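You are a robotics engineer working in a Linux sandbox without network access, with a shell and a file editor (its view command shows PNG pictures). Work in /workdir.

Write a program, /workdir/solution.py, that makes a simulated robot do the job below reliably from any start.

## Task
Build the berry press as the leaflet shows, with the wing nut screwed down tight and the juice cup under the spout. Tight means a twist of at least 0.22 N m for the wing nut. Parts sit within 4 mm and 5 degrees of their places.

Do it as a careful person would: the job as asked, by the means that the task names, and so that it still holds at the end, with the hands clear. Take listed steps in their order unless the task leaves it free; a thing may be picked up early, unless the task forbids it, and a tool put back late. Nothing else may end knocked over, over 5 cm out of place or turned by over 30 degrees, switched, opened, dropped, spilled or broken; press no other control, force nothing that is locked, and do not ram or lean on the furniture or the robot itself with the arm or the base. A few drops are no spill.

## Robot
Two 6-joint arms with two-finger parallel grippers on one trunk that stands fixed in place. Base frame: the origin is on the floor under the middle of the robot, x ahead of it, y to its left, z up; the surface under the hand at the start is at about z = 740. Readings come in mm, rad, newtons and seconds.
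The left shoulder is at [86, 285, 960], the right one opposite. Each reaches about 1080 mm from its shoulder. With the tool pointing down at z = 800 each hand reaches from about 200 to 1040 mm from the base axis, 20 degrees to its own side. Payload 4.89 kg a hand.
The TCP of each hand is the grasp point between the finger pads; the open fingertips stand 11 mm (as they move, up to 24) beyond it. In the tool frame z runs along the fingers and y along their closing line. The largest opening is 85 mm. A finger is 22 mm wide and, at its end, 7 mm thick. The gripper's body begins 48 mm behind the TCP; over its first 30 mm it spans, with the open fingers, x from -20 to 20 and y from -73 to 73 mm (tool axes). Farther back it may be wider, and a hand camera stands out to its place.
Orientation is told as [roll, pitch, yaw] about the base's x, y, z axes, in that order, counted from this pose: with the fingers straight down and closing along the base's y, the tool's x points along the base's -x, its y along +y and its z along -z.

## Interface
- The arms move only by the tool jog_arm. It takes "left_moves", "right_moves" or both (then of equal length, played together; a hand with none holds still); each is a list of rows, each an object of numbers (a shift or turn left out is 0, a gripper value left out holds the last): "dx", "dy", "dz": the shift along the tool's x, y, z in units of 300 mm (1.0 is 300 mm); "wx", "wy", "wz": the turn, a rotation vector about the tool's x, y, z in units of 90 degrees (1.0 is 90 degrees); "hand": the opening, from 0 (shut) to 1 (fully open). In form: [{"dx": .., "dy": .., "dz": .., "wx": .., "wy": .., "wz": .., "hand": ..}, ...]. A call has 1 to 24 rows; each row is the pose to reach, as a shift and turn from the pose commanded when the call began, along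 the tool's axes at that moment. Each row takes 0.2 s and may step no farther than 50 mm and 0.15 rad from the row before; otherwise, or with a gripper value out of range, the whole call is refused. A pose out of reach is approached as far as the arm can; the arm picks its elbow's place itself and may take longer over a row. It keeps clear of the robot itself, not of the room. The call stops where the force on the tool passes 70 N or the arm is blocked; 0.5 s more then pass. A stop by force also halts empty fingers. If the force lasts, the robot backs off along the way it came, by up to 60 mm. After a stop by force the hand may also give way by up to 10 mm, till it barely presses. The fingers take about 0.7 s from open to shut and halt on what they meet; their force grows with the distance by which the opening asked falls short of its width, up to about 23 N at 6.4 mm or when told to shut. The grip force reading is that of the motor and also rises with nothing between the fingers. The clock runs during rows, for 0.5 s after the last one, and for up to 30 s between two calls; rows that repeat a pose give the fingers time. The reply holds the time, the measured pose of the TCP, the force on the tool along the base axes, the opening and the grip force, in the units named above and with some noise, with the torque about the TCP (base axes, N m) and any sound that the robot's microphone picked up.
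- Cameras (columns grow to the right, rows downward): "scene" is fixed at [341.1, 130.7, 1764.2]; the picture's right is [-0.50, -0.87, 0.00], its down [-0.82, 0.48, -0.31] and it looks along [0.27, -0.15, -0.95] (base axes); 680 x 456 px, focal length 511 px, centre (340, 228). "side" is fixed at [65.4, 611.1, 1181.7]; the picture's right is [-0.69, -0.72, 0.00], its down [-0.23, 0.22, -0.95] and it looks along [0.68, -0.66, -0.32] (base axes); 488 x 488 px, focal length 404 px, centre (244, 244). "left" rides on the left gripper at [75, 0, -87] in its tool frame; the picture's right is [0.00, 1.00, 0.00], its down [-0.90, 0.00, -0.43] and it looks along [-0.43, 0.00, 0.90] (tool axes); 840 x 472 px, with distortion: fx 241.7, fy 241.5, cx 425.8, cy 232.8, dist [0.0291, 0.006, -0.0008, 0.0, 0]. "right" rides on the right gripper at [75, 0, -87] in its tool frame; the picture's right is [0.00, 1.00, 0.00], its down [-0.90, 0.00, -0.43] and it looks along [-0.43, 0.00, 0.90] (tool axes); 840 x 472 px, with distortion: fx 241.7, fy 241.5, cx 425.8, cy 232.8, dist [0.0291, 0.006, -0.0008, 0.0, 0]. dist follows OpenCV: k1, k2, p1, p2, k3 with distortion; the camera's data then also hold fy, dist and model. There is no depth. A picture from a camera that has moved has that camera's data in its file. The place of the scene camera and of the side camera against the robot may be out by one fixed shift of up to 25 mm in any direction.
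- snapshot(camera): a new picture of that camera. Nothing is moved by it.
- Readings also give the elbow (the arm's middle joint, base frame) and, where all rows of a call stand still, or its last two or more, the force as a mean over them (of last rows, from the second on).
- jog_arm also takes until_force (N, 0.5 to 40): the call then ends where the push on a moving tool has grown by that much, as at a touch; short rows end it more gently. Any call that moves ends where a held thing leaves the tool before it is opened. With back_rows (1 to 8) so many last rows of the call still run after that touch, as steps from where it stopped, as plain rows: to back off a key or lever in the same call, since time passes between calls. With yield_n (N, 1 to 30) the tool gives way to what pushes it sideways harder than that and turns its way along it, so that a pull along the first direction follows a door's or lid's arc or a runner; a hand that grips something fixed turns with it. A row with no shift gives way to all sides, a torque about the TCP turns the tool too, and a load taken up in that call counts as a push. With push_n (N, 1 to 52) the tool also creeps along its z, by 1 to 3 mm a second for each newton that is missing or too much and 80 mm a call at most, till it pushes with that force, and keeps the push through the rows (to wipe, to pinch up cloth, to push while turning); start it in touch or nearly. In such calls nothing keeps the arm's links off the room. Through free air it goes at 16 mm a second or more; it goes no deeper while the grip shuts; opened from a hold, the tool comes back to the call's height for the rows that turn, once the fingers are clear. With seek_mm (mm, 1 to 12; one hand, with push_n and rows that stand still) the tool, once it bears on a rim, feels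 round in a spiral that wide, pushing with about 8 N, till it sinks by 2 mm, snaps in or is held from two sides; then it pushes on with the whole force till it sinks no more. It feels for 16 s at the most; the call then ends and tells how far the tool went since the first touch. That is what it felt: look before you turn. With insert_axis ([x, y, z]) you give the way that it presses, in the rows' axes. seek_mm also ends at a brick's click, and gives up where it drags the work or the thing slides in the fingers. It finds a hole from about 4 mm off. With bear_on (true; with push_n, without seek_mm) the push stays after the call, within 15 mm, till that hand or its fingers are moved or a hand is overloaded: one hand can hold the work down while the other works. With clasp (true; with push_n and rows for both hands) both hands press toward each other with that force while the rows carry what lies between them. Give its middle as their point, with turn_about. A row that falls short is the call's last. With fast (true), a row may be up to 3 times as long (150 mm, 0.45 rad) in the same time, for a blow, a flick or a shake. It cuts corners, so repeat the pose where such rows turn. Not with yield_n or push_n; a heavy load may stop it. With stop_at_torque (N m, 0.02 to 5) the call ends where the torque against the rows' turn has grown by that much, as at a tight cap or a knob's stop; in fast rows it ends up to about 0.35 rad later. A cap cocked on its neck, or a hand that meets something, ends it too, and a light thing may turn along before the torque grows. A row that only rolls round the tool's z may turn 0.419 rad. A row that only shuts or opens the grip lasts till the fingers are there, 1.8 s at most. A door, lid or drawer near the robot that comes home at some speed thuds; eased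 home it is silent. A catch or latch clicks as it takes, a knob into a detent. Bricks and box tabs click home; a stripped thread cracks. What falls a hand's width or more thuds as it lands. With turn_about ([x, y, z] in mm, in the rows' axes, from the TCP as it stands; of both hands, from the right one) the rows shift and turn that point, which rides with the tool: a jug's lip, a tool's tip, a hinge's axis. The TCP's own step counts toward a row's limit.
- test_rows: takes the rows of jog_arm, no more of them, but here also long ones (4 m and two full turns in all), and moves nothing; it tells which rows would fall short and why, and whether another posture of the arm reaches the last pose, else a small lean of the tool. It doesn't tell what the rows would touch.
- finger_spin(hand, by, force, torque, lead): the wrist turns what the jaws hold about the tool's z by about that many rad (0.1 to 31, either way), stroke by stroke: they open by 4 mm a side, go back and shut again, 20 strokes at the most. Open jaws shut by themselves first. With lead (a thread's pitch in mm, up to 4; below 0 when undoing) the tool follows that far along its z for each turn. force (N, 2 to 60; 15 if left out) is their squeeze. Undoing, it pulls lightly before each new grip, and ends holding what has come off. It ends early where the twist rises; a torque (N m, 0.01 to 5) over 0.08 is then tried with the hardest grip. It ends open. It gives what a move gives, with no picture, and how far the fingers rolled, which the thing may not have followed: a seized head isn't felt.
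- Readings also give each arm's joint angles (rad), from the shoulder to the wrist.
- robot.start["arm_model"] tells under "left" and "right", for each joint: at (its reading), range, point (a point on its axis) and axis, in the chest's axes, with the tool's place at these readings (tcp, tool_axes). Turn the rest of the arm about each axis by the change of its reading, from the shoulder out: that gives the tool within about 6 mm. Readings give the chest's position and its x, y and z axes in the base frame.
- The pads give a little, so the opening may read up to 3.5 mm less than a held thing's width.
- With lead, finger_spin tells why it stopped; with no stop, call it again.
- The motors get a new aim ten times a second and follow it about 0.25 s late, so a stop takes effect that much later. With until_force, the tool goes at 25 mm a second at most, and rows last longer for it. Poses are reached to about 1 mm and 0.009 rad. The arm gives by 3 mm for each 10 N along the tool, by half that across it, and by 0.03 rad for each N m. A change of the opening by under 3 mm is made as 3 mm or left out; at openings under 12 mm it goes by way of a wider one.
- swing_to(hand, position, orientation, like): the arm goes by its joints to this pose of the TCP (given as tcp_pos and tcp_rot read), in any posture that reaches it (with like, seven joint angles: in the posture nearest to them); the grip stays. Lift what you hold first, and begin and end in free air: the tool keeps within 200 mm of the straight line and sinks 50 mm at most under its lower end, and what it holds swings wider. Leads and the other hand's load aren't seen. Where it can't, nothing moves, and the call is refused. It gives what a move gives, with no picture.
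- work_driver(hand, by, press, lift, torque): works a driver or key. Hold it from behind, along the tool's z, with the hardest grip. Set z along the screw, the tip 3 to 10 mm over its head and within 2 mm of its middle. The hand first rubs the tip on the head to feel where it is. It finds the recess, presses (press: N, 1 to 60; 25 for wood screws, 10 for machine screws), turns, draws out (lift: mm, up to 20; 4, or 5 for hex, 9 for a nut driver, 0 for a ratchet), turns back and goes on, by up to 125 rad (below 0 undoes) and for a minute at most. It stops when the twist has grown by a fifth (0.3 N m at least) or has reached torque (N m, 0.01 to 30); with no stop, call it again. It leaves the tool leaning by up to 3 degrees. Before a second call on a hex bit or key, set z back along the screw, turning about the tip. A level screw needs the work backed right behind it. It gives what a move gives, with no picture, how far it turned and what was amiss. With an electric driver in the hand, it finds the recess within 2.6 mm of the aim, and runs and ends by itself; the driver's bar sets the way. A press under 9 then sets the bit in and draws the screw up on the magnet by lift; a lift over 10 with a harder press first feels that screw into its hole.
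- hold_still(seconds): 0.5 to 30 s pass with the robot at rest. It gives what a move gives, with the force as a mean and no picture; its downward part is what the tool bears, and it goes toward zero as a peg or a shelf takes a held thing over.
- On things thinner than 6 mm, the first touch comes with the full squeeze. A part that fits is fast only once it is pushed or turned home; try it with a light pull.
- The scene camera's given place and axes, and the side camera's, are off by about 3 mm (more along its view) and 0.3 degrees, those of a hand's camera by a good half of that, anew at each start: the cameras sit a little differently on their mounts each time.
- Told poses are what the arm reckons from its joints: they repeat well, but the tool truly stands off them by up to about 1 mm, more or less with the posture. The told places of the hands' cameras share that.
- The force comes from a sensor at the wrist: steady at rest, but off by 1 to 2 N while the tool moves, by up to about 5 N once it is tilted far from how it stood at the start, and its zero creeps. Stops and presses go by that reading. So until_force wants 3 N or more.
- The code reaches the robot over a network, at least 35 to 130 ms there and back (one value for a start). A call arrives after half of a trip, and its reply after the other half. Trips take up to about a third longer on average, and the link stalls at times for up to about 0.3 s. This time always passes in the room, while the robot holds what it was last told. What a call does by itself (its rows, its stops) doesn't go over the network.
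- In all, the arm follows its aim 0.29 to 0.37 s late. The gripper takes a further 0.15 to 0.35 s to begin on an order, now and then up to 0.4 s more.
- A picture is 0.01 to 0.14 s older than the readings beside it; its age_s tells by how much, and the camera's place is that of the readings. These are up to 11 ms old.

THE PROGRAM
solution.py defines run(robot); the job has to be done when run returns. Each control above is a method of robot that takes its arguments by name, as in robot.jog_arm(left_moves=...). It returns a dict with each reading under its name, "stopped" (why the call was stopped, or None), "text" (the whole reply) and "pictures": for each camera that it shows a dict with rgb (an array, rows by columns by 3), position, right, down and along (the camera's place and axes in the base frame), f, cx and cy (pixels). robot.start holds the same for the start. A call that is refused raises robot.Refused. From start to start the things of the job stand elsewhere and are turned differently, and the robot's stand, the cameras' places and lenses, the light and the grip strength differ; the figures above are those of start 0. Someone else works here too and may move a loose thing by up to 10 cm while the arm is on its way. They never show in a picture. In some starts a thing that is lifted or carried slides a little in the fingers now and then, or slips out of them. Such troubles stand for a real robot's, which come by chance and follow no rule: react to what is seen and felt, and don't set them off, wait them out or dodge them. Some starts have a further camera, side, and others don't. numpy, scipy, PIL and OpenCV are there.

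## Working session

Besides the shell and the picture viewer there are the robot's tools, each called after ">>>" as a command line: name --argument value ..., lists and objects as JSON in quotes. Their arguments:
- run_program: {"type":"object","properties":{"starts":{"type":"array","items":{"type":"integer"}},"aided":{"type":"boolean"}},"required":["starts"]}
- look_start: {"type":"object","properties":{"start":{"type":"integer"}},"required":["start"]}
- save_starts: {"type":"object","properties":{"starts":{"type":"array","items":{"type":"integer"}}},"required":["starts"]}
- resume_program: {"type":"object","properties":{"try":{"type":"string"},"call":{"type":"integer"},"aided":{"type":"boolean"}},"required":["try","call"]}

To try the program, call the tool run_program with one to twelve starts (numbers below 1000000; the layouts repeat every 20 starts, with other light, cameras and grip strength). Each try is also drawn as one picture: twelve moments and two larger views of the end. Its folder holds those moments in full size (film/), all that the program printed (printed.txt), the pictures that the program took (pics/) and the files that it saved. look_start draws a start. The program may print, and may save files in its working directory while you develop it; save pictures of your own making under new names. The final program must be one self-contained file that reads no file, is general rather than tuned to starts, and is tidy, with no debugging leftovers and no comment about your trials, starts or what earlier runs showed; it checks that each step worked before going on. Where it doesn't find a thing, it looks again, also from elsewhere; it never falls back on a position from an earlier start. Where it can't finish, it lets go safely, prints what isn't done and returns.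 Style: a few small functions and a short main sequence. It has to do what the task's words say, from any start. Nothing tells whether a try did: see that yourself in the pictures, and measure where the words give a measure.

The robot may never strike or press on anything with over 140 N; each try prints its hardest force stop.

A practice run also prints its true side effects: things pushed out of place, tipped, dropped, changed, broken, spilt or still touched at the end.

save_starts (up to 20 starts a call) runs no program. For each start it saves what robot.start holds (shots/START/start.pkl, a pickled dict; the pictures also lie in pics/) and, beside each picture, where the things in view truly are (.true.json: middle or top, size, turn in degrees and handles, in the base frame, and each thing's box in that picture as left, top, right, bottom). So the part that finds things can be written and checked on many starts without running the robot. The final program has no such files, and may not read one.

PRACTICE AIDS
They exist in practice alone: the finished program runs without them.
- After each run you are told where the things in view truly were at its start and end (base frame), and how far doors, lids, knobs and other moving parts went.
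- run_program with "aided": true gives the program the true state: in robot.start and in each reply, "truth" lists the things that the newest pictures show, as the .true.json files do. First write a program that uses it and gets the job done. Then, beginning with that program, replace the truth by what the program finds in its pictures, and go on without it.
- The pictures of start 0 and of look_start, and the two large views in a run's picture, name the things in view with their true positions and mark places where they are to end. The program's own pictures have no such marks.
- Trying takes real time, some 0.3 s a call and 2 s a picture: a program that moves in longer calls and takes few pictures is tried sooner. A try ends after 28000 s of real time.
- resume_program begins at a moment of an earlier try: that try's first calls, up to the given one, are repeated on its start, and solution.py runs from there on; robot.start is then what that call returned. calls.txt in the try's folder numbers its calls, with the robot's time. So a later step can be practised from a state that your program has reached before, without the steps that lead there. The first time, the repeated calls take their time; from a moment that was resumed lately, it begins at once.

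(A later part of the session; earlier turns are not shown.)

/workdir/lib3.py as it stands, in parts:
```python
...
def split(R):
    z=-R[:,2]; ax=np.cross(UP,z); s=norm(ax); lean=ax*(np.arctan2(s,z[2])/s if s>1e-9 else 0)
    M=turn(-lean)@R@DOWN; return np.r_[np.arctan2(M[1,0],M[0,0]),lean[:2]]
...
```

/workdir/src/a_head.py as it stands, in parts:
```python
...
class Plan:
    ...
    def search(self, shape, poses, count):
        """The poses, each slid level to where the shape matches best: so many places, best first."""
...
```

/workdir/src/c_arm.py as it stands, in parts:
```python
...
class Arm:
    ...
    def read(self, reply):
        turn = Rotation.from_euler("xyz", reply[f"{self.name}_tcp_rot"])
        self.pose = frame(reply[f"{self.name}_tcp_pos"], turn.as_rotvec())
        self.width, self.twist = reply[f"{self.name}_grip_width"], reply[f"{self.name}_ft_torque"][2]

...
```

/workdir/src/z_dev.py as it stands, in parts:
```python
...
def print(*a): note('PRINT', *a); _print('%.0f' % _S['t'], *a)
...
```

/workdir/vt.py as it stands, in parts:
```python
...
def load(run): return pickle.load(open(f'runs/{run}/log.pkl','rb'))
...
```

```bash
cd /workdir; cat src/b_find.py src/b_stray.py; cat x_fall.py; cat ev.sh; cat t20.py t25.py t_mock.py; ls runs | tail -30
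```

```text
# ---------------------------------------------------------------- finding things

def best_fit(view, shape, poses, least):
    """The pose at which the shape matches best, or None if none matches well enough."""
    best = max(poses, key=lambda pose: quality(view, shape, pose, 0.15), default=None)
    return best if best is not None and quality(view, shape, best, 0.15) > least else None


def find_press(view):
    rim = np.vstack([arc(radius, z, 50) for radius, z in ((94.8, 75.4), (91.9, 75.4), (70.6, FLOOR))])
    poses = []
    for guess in Plan(view).search(lambda eye: rim, [frame((0, 0, TABLE))], 3):
        guess = spin(view, press_shape, fit([view], lambda eye: rim, guess), np.arange(0, 2 * np.pi, 0.03))
        poses.append(fit([view], press_shape, guess))
    return best_fit(view, press_shape, poses, 0.5)


def find_rack(view, sockets):
    shape = rack_shape(sockets)
    turns = [upright((0, 0, TRAY), yaw) for yaw in np.arange(-np.pi / 2, np.pi / 2, 0.035)]
    guesses = Plan(view, span=(150, 150)).search(shape, turns, 3)
    return best_fit(view, shape, [fit([view], shape, guess) for guess in guesses], 0.45)


def resting_poses(kind):
    """The ways a part may stand: flat on the table or the tray, or tipped over the tray's edge."""
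    poses = [frame((0, 0, TABLE)), frame((0, 0, TRAY))]
    for run, way in product((1.25, 1.9), np.arange(8) * np.pi / 4):
        tilt = np.arcsin((TRAY - TABLE) / (run * max(kind.foot, 18)))
        poses.append(frame((0, 0, TABLE + kind.foot * np.sin(tilt)), tilt * np.array([np.cos(way), np.sin(way), 0])))
    return poses


def settle(views, kind, pose):
    """Fits a loose part, as standing flat unless it is clearly tipped."""
    shape = part_shape(kind)
    if kind is NUT:
        pose = spin(views[-1], shape, pose, np.arange(0, np.pi, 0.08))
    spin_free = (1, 1, 1, 1, 1, kind is NUT)
    tipped = fit(views, shape, pose, np.multiply(LOOSE, spin_free))
    top = apply(tipped, (0, 0, kind.rings[0][1]))
    sight = top - views[-1].camera[:3, 3]
    options = [(tipped, -0.03 if norm(tilt_of(tipped)) > 4 / kind.radius else -0.15)]
    for z in (TABLE, TRAY):
        at = top + sight * (z + kind.rings[0][1] - top[2]) / sight[2]
        options.append((fit(views, shape, upright((*at[:2], z), yaw_of(tipped)), np.multiply(FLAT, spin_free)), 0))
    return max(options, key=lambda option: option[1] + np.mean([quality(v, shape, option[0]) for v in views]))[0]


def likeness(view, kind, pose):
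    """How much the picture at this pose looks like the part, by outline and colour; about 0.85 if it is there."""
    (outer, z), (inner, _) = kind.rings[:2]
    red, green, blue = view.colour(apply(pose, arc((outer + inner) / 2, z, 24)[:, 0]))
    score = quality(view, part_shape(kind), pose)
    if kind is NUT:
        ground = view.colour(apply(pose, arc(24, 0, 24)[:, 0]))[1]
        return score + 0.26 * (green < 0.65 * ground) - 0.3 * (red > 1.3 * green + 0.02)
    if kind is BOARD:  # a spacer looks like its hub, but has no disc of dark wood round it
        disc = view.colour(apply(pose, arc(35, 14, 24)[:, 0]))
        score += 0.16 * (disc[0] / disc[1] > max(1.45, 0.9 * red / green))
    if kind in (BOARD, SPACER):
        return score - 0.3 * (red < 1.25 * blue or red > 2.2 * green)
    return score - 0.3 * (red > 1.65 * blue)


def find_parts(view):
    """The loose parts in a view, as (kind, pose); of overlapping finds the large or the better one counts."""
    plan, finds, parts = Plan(view), [], []
    for kind in KINDS:
        for guess in plan.search(top_shape(kind), resting_poses(kind), 6 if kind is SPACER else 3):
            pose = settle([view], kind, guess)
            finds.append((likeness(view, kind, pose), kind, pose))
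    for score, kind, pose in sorted(finds, key=lambda find: -find[0] - (find[1].radius > 40)):
        if score > 0.7 and all(apart(pose, at) > 0.8 * (kind.foot + other.foot) for other, at in parts):
            parts.append((kind, pose))
    return parts


def find_again(views, kind, pose):
    """Fits a part anew where it was seen before; the last of the views is the new one."""
    guesses = Plan(views[-1], pose[:2, 3], (20, 20)).search(top_shape(kind), resting_poses(kind), 1)
    poses = [settle(views, kind, guess) for guess in [pose] + guesses]
    pose = max(poses, key=lambda p: np.mean([quality(v, part_shape(kind), p) for v in views]) - 0.2 * (apart(p, pose) > 5))
    if quality(views[-1], part_shape(kind), pose, 0.2) < 0.42:
        raise Trouble(f"the {kind.name} is no longer where it was seen")
    return pose


def see_stave(view, pose, span, least):
    """Fits an upright stave near this pose; None if there is none."""
    pose = fit([view], stave_shape, slide(view, stave_shape, pose, span), (2, 2, 0, 0, 0, 0.03), (2, 1.5, 1.2))
    red, green, _ = view.colour(apply(pose, rectangle(7, 2, STAVE[2], 4, 2)[:, 0]))
    return best_fit(view, stave_shape, [pose], least) if green < red < 2.2 * green else None


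def see_held_stave(view, pose):
    """How a stave has slid or swung between the pads, by the edges of its two ends."""
    pads = frame((0, 0, STAVE[2] - 8))
    ends = [line((x, -5, z), (x, 5, z), 3) for x, z in ((-11, 0.2), (-10.8, 109.8), (10.8, 109.8))]
    face = [line((-11, -5, z), (-11, 5, z), 1) for z in (5, 9, 13)]
    strokes = apply(inv(pads), np.vstack(ends + face))
    trials = np.array(list(product(np.arange(-2.5, 2.6, 0.5), [0], range(-14, 7), [0], np.arange(-0.13, 0.131, 0.005), [0])))
    moved = strokes + trials[:, None, None, :3] + np.cross(trials[:, None, None, 3:], strokes)
    contrast = view.contrast(apply(pose @ pads, moved))
    scores = contrast[:, :9].mean(1) - 0.3 * contrast[:, 9:].max(1).clip(0)
    best = trials[np.argmax(scores - abs(trials) @ (0.03, 0, 0.004, 0, 1, 0) - 0.15 * (trials[:, 2] != 0))]
    foot = apply(inv(pads), np.vstack(ends[:1] + [line((-11, y, 0), (-11, y, 60), 4) for y in (-4.9, 4.9)]))
    guess = pose @ pads @ frame(best[:3], best[3:])
    return fit([view], lambda eye: foot, guess, (0, 0, 0, 0.01, 0.01, 0), (1.5, 1.2)) @ inv(pads)


# ---------------------------------------------------------------- finding fallen parts
# A fallen part's origin is its middle.

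def stave_edges():
    """Strokes along the twelve edges of a stave, the long ones first, and for each the faces that meet there."""
    strokes, faces = [], []
    for signs in sorted(product((-1, 0, 1), repeat=3), key=lambda signs: abs(signs[2])):
        if signs.count(0) == 1:
            along, count = np.equal(signs, 0), 7 if signs[2] == 0 else 1 + (signs[0] == 0)
            strokes.append(line((signs - 1.1 * along) * STAVE / 2, (signs + 1.1 * along) * STAVE / 2, count))
            faces += [signs] * count
    return np.vstack(strokes), np.array(faces)


EDGES, FACES = stave_edges()


def on_silhouette(eye):
    return (eye[..., None, :] * FACES > STAVE / 2).sum(-1) == 1


def fallen_shape(kind):
    """The shape of a part seen from any side."""
    if kind is PLANK:
        return lambda eye: EDGES[on_silhouette(eye)]
    (radius, top), (bore, _) = kind.rings[:2]
    wing = [(13, 0, 3), (29, 0, 8), (35.6, 0, 13), (35.6, 0, 24), (29.5, 0, 28), (13, 0, 19)]
    wing = np.vstack([line(a, b, int(norm(np.subtract(a, b)) / 3)) for a, b in zip(wing, wing[1:])])

    def shape(eye):
        x, y, z = eye + kind.height / 2 * UP
        way, half = np.arctan2(y, x), np.arccos(radius / max(np.hypot(x, y), radius))
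        parts = [arc(kind.foot, 0, 18) if z < 0 else arc(kind.foot, 0, 10, way, half),
                 arc(radius, top, 18) if z > top else arc(radius, top, 10, way, half)]
        if kind is NUT:
            parts += [wing * (side, 1, 1) for side in (-1, 1)]
        else:
            flank = line((kind.foot, 0, 0), (radius, 0, top), int(top / 3))
            parts += [apply(upright((0, 0, 0), way + side * half), flank) for side in (-1, 1)]
        if kind is CUP:
            parts.append(arc(radius, 36, 12, way, 0.8 * half))
        return np.vstack(parts) - kind.height / 2 * UP
    return shape


def wooden(view, points):
    red, green, blue = np.moveaxis(sample(view.image, view.project(points)) ** 2, -1, 0)
    return (red > 1.12 * green) & (red < 2.6 * green) & (red > 1.6 * blue)


def stave_scores(views, poses):
    """How much each pose looks like a stave: edges on both sides and at the ends, and wood within."""
    turns, middles = poses[:, :3, :3].transpose(0, 2, 1), poses[:, None, :3, 3]
    strokes = (EDGES.reshape(-1, 3) @ turns + middles).reshape(len(poses), -1, 2, 3)
    spine = np.linspace(-46, 46, 7)[:, None] * UP @ turns + middles
    weights = np.where(FACES[:, 2], 3, 1)
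    sums = np.zeros((3, len(poses)))
    for view in views:
        rim = on_silhouette((turns @ (view.camera[:3, 3] - middles).transpose(0, 2, 1))[..., 0])
        contrast, seen = view.contrast(strokes), view.sees(strokes[:, :, 0])
        both = np.where(rim, contrast * seen, 1)[:, :28].reshape(-1, 4, 7).min(1)
        sides = (seen | ~rim)[:, :28].reshape(-1, 4, 7).all(1) & rim[:, :28].any(1)[:, None]
        bare = view.sees(spine) & ~wooden(view, spine)
        sums += [contrast * seen * rim @ weights + 2 * (both * sides).sum(1), seen * rim @ weights + 2 * sides.sum(1), bare.sum(1)]
    sunk, edgewise = (TABLE - 2 - strokes[..., 2].min((1, 2))).clip(0), abs(poses[:, 2, 0] * poses[:, 2, 1])
    return (sums[0] - 5 * sums[2]) / (sums[1] + 4 * len(views)) - 0.05 * sunk - 0.15 * edgewise


def bars_in(view, middle):
    """Short wooden bars in a view: for each, the ray to its middle and the normal of its plane of sight."""
    sides = np.vstack([line((-25, y, 0), (25, y, 0), 8) for y in (-0.5, 0.5)])
    poses = [upright((0, 0, TABLE + 90), yaw) @ np.diag([1, width, 1, 1])
             for yaw in np.arange(0, np.pi, 0.1) for width in (8, 10, 12.5, 15, 17.5, 20, 23, 27)]
    bars = Plan(view, middle, (230, 290)).search(lambda eye: sides, poses, 300)
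    bars = [bar for bar in bars if wooden(view, apply(bar, [(x, 0, 0) for x in (-15, 0, 15)])).all()][:40]
    rays = np.array([bar[:3, 3] - view.camera[:3, 3] for bar in bars]).reshape(-1, 3)
    normals = np.cross(rays, np.array([bar[:3, 0] for bar in bars]).reshape(-1, 3))
    return [(ray / norm(ray), normal / norm(normal)) for ray, normal in zip(rays, normals)]


def crossings(a, bars_a, b, bars_b):
    """The poses of staves that would show as a bar in both of two views."""
    base = b.camera[:3, 3] - a.camera[:3, 3]
    for (ray, normal), (other_ray, other_normal) in product(bars_a, bars_b):
        axis = np.cross(normal, other_normal)
        reach = ray * (base @ other_normal) / (ray @ other_normal + 1e-9)
        at = a.camera[:3, 3] + reach
        if norm(axis) > 0.2 and TABLE < at[2] < TABLE + 170 and norm(np.cross(reach - base, other_ray)) < 35:
            axis /= norm(axis)
            pose = frame(at)
            pose[:3, :3] = np.array([normal, np.cross(axis, normal), axis]).T
            yield pose


def fit_fallen(views, kind, pose, spread):
    """Fits a fallen part, but for its roll about its own axis, which outlines tell badly."""
    for _ in range(2):
        fitted = fit(views, fallen_shape(kind), pose, spread)
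        pose = fitted @ upright((0, 0, 0), -yaw_of(inv(pose) @ fitted) * (kind is not NUT))
    return pose


def climb(views, pose, random):
    """Improves a stave's pose by ever smaller random steps."""
    for size in np.geomspace(1, 0.15, 10):
        steps = size * random.normal(size=(150, 6)) * (2.5, 2.5, 16, 0.07, 0.07, 0.5) * (random.random((150, 6)) < 0.5)
        moves = np.tile(np.eye(4), (len(steps), 1, 1))
        moves[:, :3, :3], moves[:, :3, 3] = Rotation.from_rotvec(steps[:, 3:]).as_matrix(), steps[:, :3]
        pose = pose @ moves[stave_scores(views, pose @ moves).argmax()]
    rolled = [pose @ upright((0, 0, 0), roll) for roll in np.arctan2(pose[2, 1], pose[2, 0]) + np.arange(6) * np.pi / 6]
    poses = np.array([fit_fallen(views, PLANK, guess, (3, 3, 3, 0.1, 0.1, 0.1)) for guess in [pose] + rolled])
    return poses[stave_scores(views, poses).argmax()]


def find_fallen(views, middle):
    """Likely poses of a stave that lies, leans or stands anywhere near this place."""
    bars = [(view, bars_in(view, middle)) for view in views]
    trials = np.array([upright(along * UP, roll) for along in (-30, 0, 30) for roll in (0, 0.5, 1.05, np.pi / 2, -1.05, -0.5)])
    axes = [pose for a, b in combinations(bars, 2) for pose in crossings(*a, *b)]
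    finds = []
    for first in range(0, len(axes), 100):
        poses = (np.array(axes[first:first + 100])[:, None] @ trials).reshape(-1, 4, 4)
        finds += zip(stave_scores(views, poses), poses)
    starts = []
    for _, pose in sorted(finds, key=lambda find: -find[0])[:2000]:
        if len(starts) < 16 and all(norm((pose - start)[:3, 3]) > 25 or abs(pose[:3, 2] @ start[:3, 2]) < 0.95 for start in starts):
            starts.append(pose)
    random = np.random.default_rng(0)
    poses = [climb(views, pose, random) for pose in starts]
    return [pose @ frame(turn=(np.pi * (pose[2, 2] < 0), 0, 0)) for pose in poses]


def lying(at, yaw):
    """A pose whose x and z axes lie level."""
    return upright(at, yaw) @ frame(turn=(np.pi / 2, 0, 0))


def lying_score(views, kind, pose):
    """How much the views look like a round part on its side, by outline and colour."""
    skin = apply(pose, np.vstack([arc(kind.foot, z, 5, np.pi / 2, 0.7)[:, 0] for z in np.linspace(-0.3, 0.1, 3) * kind.height]))
    red, green, blue = np.mean([view.colour(skin) for view in views], 0)
    if kind is SPACER:
        wrong = not 1.25 * blue < red < 2.4 * green
    else:
        wrong = red > 1.6 * blue or (kind is NUT) != (green < 0.2)
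    return np.mean([quality(view, fallen_shape(kind), pose, 0.5) for view in views]) - 0.3 * wrong


def find_lying(view, kind):
    """Likely poses of a round part on its side."""
    shape, poses = fallen_shape(kind), []
    turns = [lying((0, 0, z + kind.foot), yaw) for z in (TABLE, TRAY) for yaw in np.arange(0, 2 * np.pi, np.pi / 18)]
    for x, y in product((-85, 55), (-170, 0, 170)):
        for guess in Plan(view, apply(view.tool, (x, y, 0)), (75, 90)).search(shape, turns, 3):
            poses.append(fit([view], shape, guess, (20, 20, 1, 0.1, 0.1, 0.3)))
    return poses

_D = {'k': None}
def _dropper(robot):
    jog = robot.jog_arm
    def call(**kw):
        key = 'left_moves' if 'left_moves' in kw else 'right_moves'
        if _D['k'] is not None:
            rows = kw[key]
            if _D['k'] < len(rows) - 1:
                k = _D['k']; _D['k'] = None
                kw[key] = rows[:k] + [dict(r, hand=_D['open']) for r in rows[k:k + 4]]
                r = jog(**kw); r['stopped'] = 'the held thing left the tool'
                note('DELIBERATE DROP', r[key[:-5] + 'tcp_pos'])
                return r
            _D['k'] -= len(rows)
        return jog(**kw)
    robot.jog_arm = call
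_cr, _ca = carry_round, carry
def carry_round(bench, goal, yaw, radius):
    if _D.pop('want', None):
        _D.update(k=int(_D['rng'].integers(5, 15 + 2 * (12 - bench.unset))), open=22 / 85)
    try: _cr(bench, goal, yaw, radius)
    finally:
        if _D['k'] is not None: _D.update(k=None, want=True)
def carry(bench, kind, at, yaw):
    if not _D.pop('want', None): return _ca(bench, kind, at, yaw)
    arm, rng = bench.arm, _D['rng']
    spot = arm.held[:3, 3] + (bench.place(rng.uniform(-80, 60), -230, 0) - arm.held[:3, 3]) * rng.uniform(0.2, 1)
    turn = arm.bearing(arm.pose) + rng.choice([-1, 1]) * rng.uniform(0.9, 1.7)
    arm.move(shifted(arm.pose, 40 * UP))
    arm.move(upright((*spot[:2], 850), turn) @ frame(turn=(0, 0.95, 0)))
    arm.move(upright((*spot[:2], 797), turn) @ frame(turn=(0, 0.95, 0)))
    note('DELIBERATE DROP', _f(arm.held)); arm.release(85); arm.back_off()
    raise Trouble('dropped')
def _run(robot):
    _dropper(robot)
    bench = Bench(robot)
    survey_press(bench)
    _D['rng'] = np.random.default_rng(int(bench.press[0, 3] * 100))
    achieve(bench, stack, stacked, BOARD, FLOOR)
    for k, n in enumerate((6, 5, 7, 4, 8, 3, 9, 2, 10, 1, 11, 0)[:_STAVES]):
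        if k in _DROPS: _D['want'] = True
        if not achieve(bench, set_stave, stave_set, n) or len(bench.sockets) < bench.unset: print('GAVE UP'); break
    _D.pop('want', None)
    if _ROUND:
        if bench.rack is None: bench.use(bench.left); locate_rack(bench)
        achieve(bench, stack, stacked, HOOP, SEAT_HOOP) if _STAVES == 12 else None
        for k in range(3):
            _D['want'] = k == 2
            achieve(bench, stack, stacked, SPACER, FLOOR + BOARD.height + k * SPACER.height)
        achieve(bench, stack, stacked, WASHER, SEAT_NUT - WASHER.height)
        _D['want'] = True
        achieve(bench, stack, stacked, NUT, SEAT_NUT + 10)
        _D['want'] = True
        achieve(bench, set_cup, cup_set)
    for arm in (bench.left, bench.right): attempt(bench.park, arm)
#!/bin/bash
# ev.sh RUN starts... : recovery events
r=$1; shift
for s in "$@"; do echo == $s; grep -E "DELIB|STRAY|LYING|PLAN|out |left as|!|PRINT" runs/${r}_start$s/notes.txt | grep -v "force on the tool" | grep -v "slipped out" | sed -E 's/\(v[0-9 v]+\)//; s/ +/ /g; s/\.[0-9]+ / /g' | cut -c1-170; done
exec(open('t15.py').read().split("if __name__=='__main__':\n  ims")[0])
from truth import truth
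class R0:
    def __init__(s,i): s.start=pickle.load(open(f'shots/{i}/start.pkl','rb'))
def mkbench(i,done,left=None):
    b=Bench(R0(i)); T=truth(i); b.press=upright((*T['rod'],740),T['yaw']); b.rack=upright((*np.mean([t['centre'][:2] for t in T['staves']],0),752))
    b.bodies.append(cylinder(49.8,84,118)); b.bodies+=[apply(pocket(k)@frame((0,0,22)),box(STAVE+(2,2,-22))) for k in ORDER[:done]]
    b.sockets=list(SOCKETS[min(done+1,12):]); b.vacated=[upright((*T[k]['centre'][:2],752)) for k in('pressing','hoop')]
    return b
def show(b,kind,pose):
    t0=time.time(); w=solids(b)
    try: arm,g,st,end=plan_righting(b,w,kind,pose)
    except Trouble as e: return None,'NONE'
    h=st@g.pose; sl=np.degrees(Rotation.from_matrix((inv(upright((0,0,0),0 if g.width==10 else np.pi/2))@g.pose)[:3,:3]).as_rotvec()[1])
    b.arm=arm; arm.pose=h; arm.width=g.width; arm.load=inv(h)@st@frame(-kind.height/2*UP); sh=way_out(b,w,kind)
    return end,'%s w%d slant %.0f c%.0f tilt %.0f yaw %.1f -> %s (%d,%d) yaw %.1f out %s %.0fs'%(arm.name[0],g.width,sl,g.cost,np.degrees(norm(tilt_of(h))),yaw_of(h),'UP' if end[2,2]>.5 else 'lay',*(end-b.press)[:2,3],yaw_of(end@g.pose),sh.round().tolist(),time.time()-t0)
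if __name__=='__main__':
    rng=np.random.default_rng(int(sys.argv[1]))
    for trial in range(int(sys.argv[2])):
        i=rng.integers(20); done=rng.integers(12); b=mkbench(i,done); w=solids(b)
        while True:
            a=rng.uniform(0,6.28); narrow=rng.random()<.25; p=lying(b.place(*(rng.uniform(90,170)*np.array([np.cos(a),np.sin(a)])),11 if narrow else 5),rng.uniform(0,6.28))@upright((0,0,0),np.pi/2*narrow)
            if gaps(w,placed(p,part_balls(PLANK)*(1,1,1,1)+(0,0,0,0))).min()>0.5 and gaps(np.delete(w,5+len(b.bodies),0),placed(p,part_balls(PLANK)+(0,0,0,6))).min()>-3: break
        end,txt=show(b,PLANK,p); print(i,done,'(%d,%d) %.1f'%(*(p-b.press)[:2,3],np.arctan2(p[1,2],p[0,2])),'N' if narrow else 'W',txt,flush=True)
        for _ in range(2):
            if end is not None and end[2,2]<.5: end,txt=show(b,PLANK,end); print('       ',txt,flush=True)
exec(open('t20.py').read().split("if __name__=='__main__':\n    rng")[0])
for i,press,rack,done,p in pickle.load(open('strays.pkl','rb')):
    b=mkbench(i,done); b.press,b.rack=press,rack
    end,txt=show(b,PLANK,p); print(i,done,'(%d,%d,%d) az%.1f el%.0f roll%.0f'%(*(p-b.press)[:3,3],np.arctan2(p[1,2],p[0,2]),np.degrees(np.arcsin(p[2,2])),np.degrees(np.arctan2(p[2,0],p[2,1]))),txt,flush=True)
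    if end is not None and end[2,2]<.5: print("      ",show(b,PLANK,end)[1])
"""kinematic dry run with perfect vision: catches code errors, row limits, reach and rod clearance"""
exec(open('t_lib.py').read())
from truth import truth
class Mock:
    class Refused(Exception): pass
    def __init__(s,i):
        s.start=pickle.load(open(f'shots/{i}/start.pkl','rb')); T=truth(i); s.t=0; s.calls=0; s.pics=0; s.worst=(99,None)
        s.pose={n:frame(s.start[n+'_tcp_pos']) for n in('left','right')}; s.w={'left':85,'right':85}; s.tw=0; s.rolls=0
        s.press=upright((*T['rod'],740),T['yaw']); s.rack=upright((*np.mean([t['centre'][:2] for t in T['staves']],0),752))
        rng=np.random.default_rng(i); P=[[HOOP,frame((*T['hoop']['centre'][:2],752))],[BOARD,frame((*T['pressing']['centre'][:2],752))]]
        for k in(SPACER,SPACER,SPACER,WASHER,NUT,CUP):
            while True:
                p=upright((T['rod'][0]+rng.uniform(-170,120),T['rod'][1]-rng.uniform(290,560),752),rng.uniform(-3,3))
                if all(apart(p,q)>k.radius+o.radius+15 for o,q in P): break
            P.append([k,p])
        s.parts=P; s.held=None
    def reply(s):
        r={'stopped':None,'time':s.t}
        for n,p in s.pose.items():
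            r[n+'_tcp_pos']=p[:3,3].round(1); r[n+'_tcp_rot']=Rotation.from_matrix(p[:3,:3]).as_euler('xyz').round(3); r[n+'_grip_width']=s.w[n]; r[n+'_ft_torque']=[0,0,s.tw]
        return r
    def jog_arm(s,left_moves=None,right_moves=None,**k):
        n='left' if left_moves else 'right'; rows=left_moves or right_moves; assert len(rows)<=24
        p0=prev=s.pose[n]; arm=getattr(B,n); stop=None
        for r in rows:
            v=np.array([r[a] for a in('dx','dy','dz','wx','wy','wz')])*[-300,300,-300,-np.pi/2,np.pi/2,-np.pi/2]; p=p0@frame(v[:3],v[3:]); h=inv(prev)@p
            assert norm(h[:3,3])<50 and (angle_of(h)<.15 or (not v[:5].any() and angle_of(h)<.419)),(norm(h[:3,3]),angle_of(h))
            assert arm.stretch(p)<813,arm.stretch(p); assert abs(wrap(yaw_of(p)-arm.bearing(p)))<2.8
            if 'hand' in r:
                assert 0<=r['hand']<=1
                if r['hand']>0:
                    s.w[n]=r['hand']*85
                    if s.held is not None and s.held[2]==n:
                        s.held[0][1]=p@s.held[1]; s.held[0][1][2,3]=752 if apart(s.held[0][1],s.press)>170 else 900; s.held=None
                else:
                    near=[q for q in s.parts if apart(q[1],p)<(70 if q[0] is HOOP else 15) and abs(q[1][2,3]-p[2,3])<60]
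                    s.w[n]=near[0][0].width if near else 25 if p[2,3]>960 else 10
                    if near: s.held=(near[0],inv(p)@near[0][1],n)
            for a in np.linspace(0,1,6):
                q=shifted(p,(prev[:3,3]-p[:3,3])*a); w=s.w[n]/2; t=fingertip(s.w[n])
                pts=apply(q,[(x,sg*y,z) for x in(-11,0,11) for sg in(-1,1) for y,z in((w,-t),(w+8,-t),(w+15,22-t))]+[(x,y,65) for x in(-100,-55) for y in(-25,0,25)])
                d=np.maximum(norm(pts[:,:2]-s.press[:2,3],axis=1)-6,pts[:,2]-976).min()
                if d<s.worst[0] and s.w[n]!=25: s.worst=(round(d,1),STEP[0])
            prev=p
        s.pose[n]=p; s.t+=.2*len(rows)+.65+(1 if len(rows)==1 else 0); s.calls+=1
        if 'stop_at_torque' in k:
            s.rolls+=1
            if s.rolls>12: stop='torque'
        elif s.rolls>12 and not k and len(rows)==2 and abs(rows[0]['wz'])>.01 and rows[0]['dz']==0: s.tw+=.04
        return {**s.reply(),'stopped':stop}
class V:
    def __init__(s,arm): s.arm=arm; s.cover=None; s.tool=arm.pose; R.pics+=1; R.t+=.4
    def hide(s,*a): pass
Arm.look=lambda arm:V(arm)
def fit(views,shape,pose,*a,**k): return pose
def slide(view,shape,pose,*a): return pose
def quality(view,shape,pose,*a):
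    if shape is press_shape: return 1-abs(wrap(yaw_of(pose)-yaw_of(R.press)))
    return 1-(0.001*abs(pose[2,3]-WANT[0]) if WANT[0] else 0)
WANT=[0]
def find_press(v): return R.press
def find_rack(v,s): return R.rack
def find_parts(v): return [(k,p) for k,p in R.parts if p[2,3]<800 and abs(p[0,3]-v.tool[0,3]+40)<130 and abs(p[1,3]-v.tool[1,3])<250]
def find_again(vs,k,p): return p
def check_load(b,k): R.pics+=1
def see_held_stave(v,p): return p
def see_stave(v,p,*a): return p
_tv=Bench.travel
def _travel(s,*a,**k):
    if sys._getframe(1).f_code.co_name=="carry": print("   high carry",STEP[0],fp(s.arm.held))
    return _tv(s,*a,**k)
Bench.travel=_travel
def settle(vs,k,p): return p
def likeness(v,k,p): return 1
_cr=crowding
def crowding(view,points,obstacles): return 0
_st=stacked
def stacked(b,k,seat): WANT[0]=740+seat; r=_st(b,k,seat); WANT[0]=0; return r
_B=Bench
def Bench(r):
    global B; B=_B(r); return B
_ach=achieve; STEP=[0]
def achieve(b,do,*a): STEP[0]=do.__name__+str([getattr(x,'name',x) for x in a[1:]]); return _ach(b,do,*a)
for i in map(int,sys.argv[1:]):
    R=Mock(i); t0=time.time(); run(R); print(i,'sim %.0f calls %d pics %d cpu %.1f'%(R.t,R.calls,R.pics,time.time()-t0),R.worst)
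023_start108
023_start109
023_start110
023_start111
024_start0
024_start12
024_start15
024_start3
025_start0
025_start1
025_start12
025_start2
025_start3
025_start4
025_start5
025_start6
025_start7
025_start8
026_start1
026_start10
026_start11
026_start13
026_start14
026_start15
026_start17
026_start19
026_start3
026_start6
026_start7
026_start9
```

```bash
cd /workdir; cat > t31.py <<'E'
import glob,pickle,re,numpy as np
for d in sorted(glob.glob('runs/02[56]_start*')):
    try: T=pickle.load(open(d+'/trace.pkl','rb'))
    except Exception as e: continue
    L=open(d+'/notes.txt').read().split('\n'); arm=None; out=[]
    for l in L:
        if 'PLAN' in l: arm=l.split('PLAN')[1].split()[0]
        if re.search(r' out \[',l):
            n=int(l.split()[0]); F=lambda k:np.array(T[k-1][arm+'_wrist_force'])
            k=n
            while 'snapshot' not in T[k-1].get('text','')[:0] and k>n-8 and np.linalg.norm(np.subtract(T[k-1][arm+'_tcp_pos'],T[n-1][arm+'_tcp_pos']))<30: k-=1
            out.append('%s|%s'%((F(n)-F(k)).round(1).tolist(),(F(n+1)-F(k)).round(1).tolist())+('S' if T[n]['stopped'] else ''))
    print(d[5:],*[o.replace(' ','') for o in out])
E
python3 t31.py | cut -c1-330
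```

```text
025_start0 [-0.7,-0.4,2.7]|[-0.3,0.1,-0.5]
025_start1
025_start12 [0.5,-0.2,1.0]|[0.0,0.6,0.2] [0.1,0.1,-0.3]|[0.5,-1.1,-1.6] [0.0,-0.8,0.9]|[0.1,0.1,0.5]
025_start2 [0.0,0.2,0.3]|[0.0,0.3,-0.9]
025_start3
025_start4 [-0.6,-0.3,0.2]|[-0.7,-0.6,-0.8]
025_start5 [-1.1,0.5,2.3]|[-1.2,0.2,-0.4]
025_start6
025_start7
025_start8 [-0.1,-0.3,-0.1]|[-0.7,-1.1,-0.1] [-0.2,0.4,0.5]|[0.3,-0.2,-0.7]
026_start1 [-0.2,0.0,0.7]|[0.1,0.1,-0.9] [0.5,-0.1,-0.2]|[0.3,0.0,-0.9] [-0.5,0.6,0.4]|[-0.1,0.1,-0.3] [-0.4,-0.2,0.7]|[-0.4,-0.3,-0.7]
026_start10
026_start11 [0.1,-0.4,0.2]|[-0.2,-0.4,-0.6] [-0.4,-0.3,0.2]|[-0.3,0.1,-0.2] [0.1,0.5,0.7]|[0.0,-0.2,-0.3] [-0.2,0.4,-0.1]|[-0.1,0.0,-1.2]
026_start13 [0.3,-1.0,0.6]|[0.3,0.1,-0.5] [0.9,0.3,0.0]|[0.2,0.2,-1.2] [-0.1,-0.1,-0.1]|[-0.2,0.3,-0.2] [-0.3,0.5,-0.1]|[-0.5,0.0,-0.6]
026_start14 [0.1,0.3,-0.1]|[-0.6,1.0,-5.1]
026_start15 [-0.3,-0.4,0.4]|[-0.1,-0.5,-0.9]
026_start17 [0.6,0.2,0.6]|[0.0,0.2,-0.6] [0.7,-0.4,0.5]|[0.4,-1.1,-0.4] [1.1,0.2,0.0]|[0.5,0.1,-0.8] [-0.5,0.3,0.2]|[-0.4,-1.2,-0.1] [-0.2,-0.1,0.3]|[-0.4,-0.2,0.1]
026_start19 [-1.0,0.1,-0.7]|[-0.2,-0.1,-0.7]
026_start3 [0.0,0.5,0.2]|[0.1,-0.1,-0.5] [0.3,0.3,-0.3]|[-0.2,1.2,-0.9]
026_start6 [0.3,-0.1,0.4]|[0.0,-0.5,-0.4] [0.2,0.2,-0.2]|[-0.2,0.0,-0.7] [0.1,0.1,0.4]|[0.1,-0.4,-0.4] [0.1,0.3,0.1]|[-0.2,-0.1,-0.7]
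026_start7 [1.8,0.3,0.3]|[0.2,-0.5,-1.4] [0.4,0.6,0.4]|[0.2,0.4,-0.5]
026_start9 [0.3,0.0,0.0]|[0.3,-0.1,-0.8] [-0.8,-0.1,1.2]|[-0.2,0.2,0.5] [0.2,-0.8,0.3]|[0.7,-0.1,-0.9] [0.7,-0.3,0.9]|[0.8,-0.2,-0.8]
```

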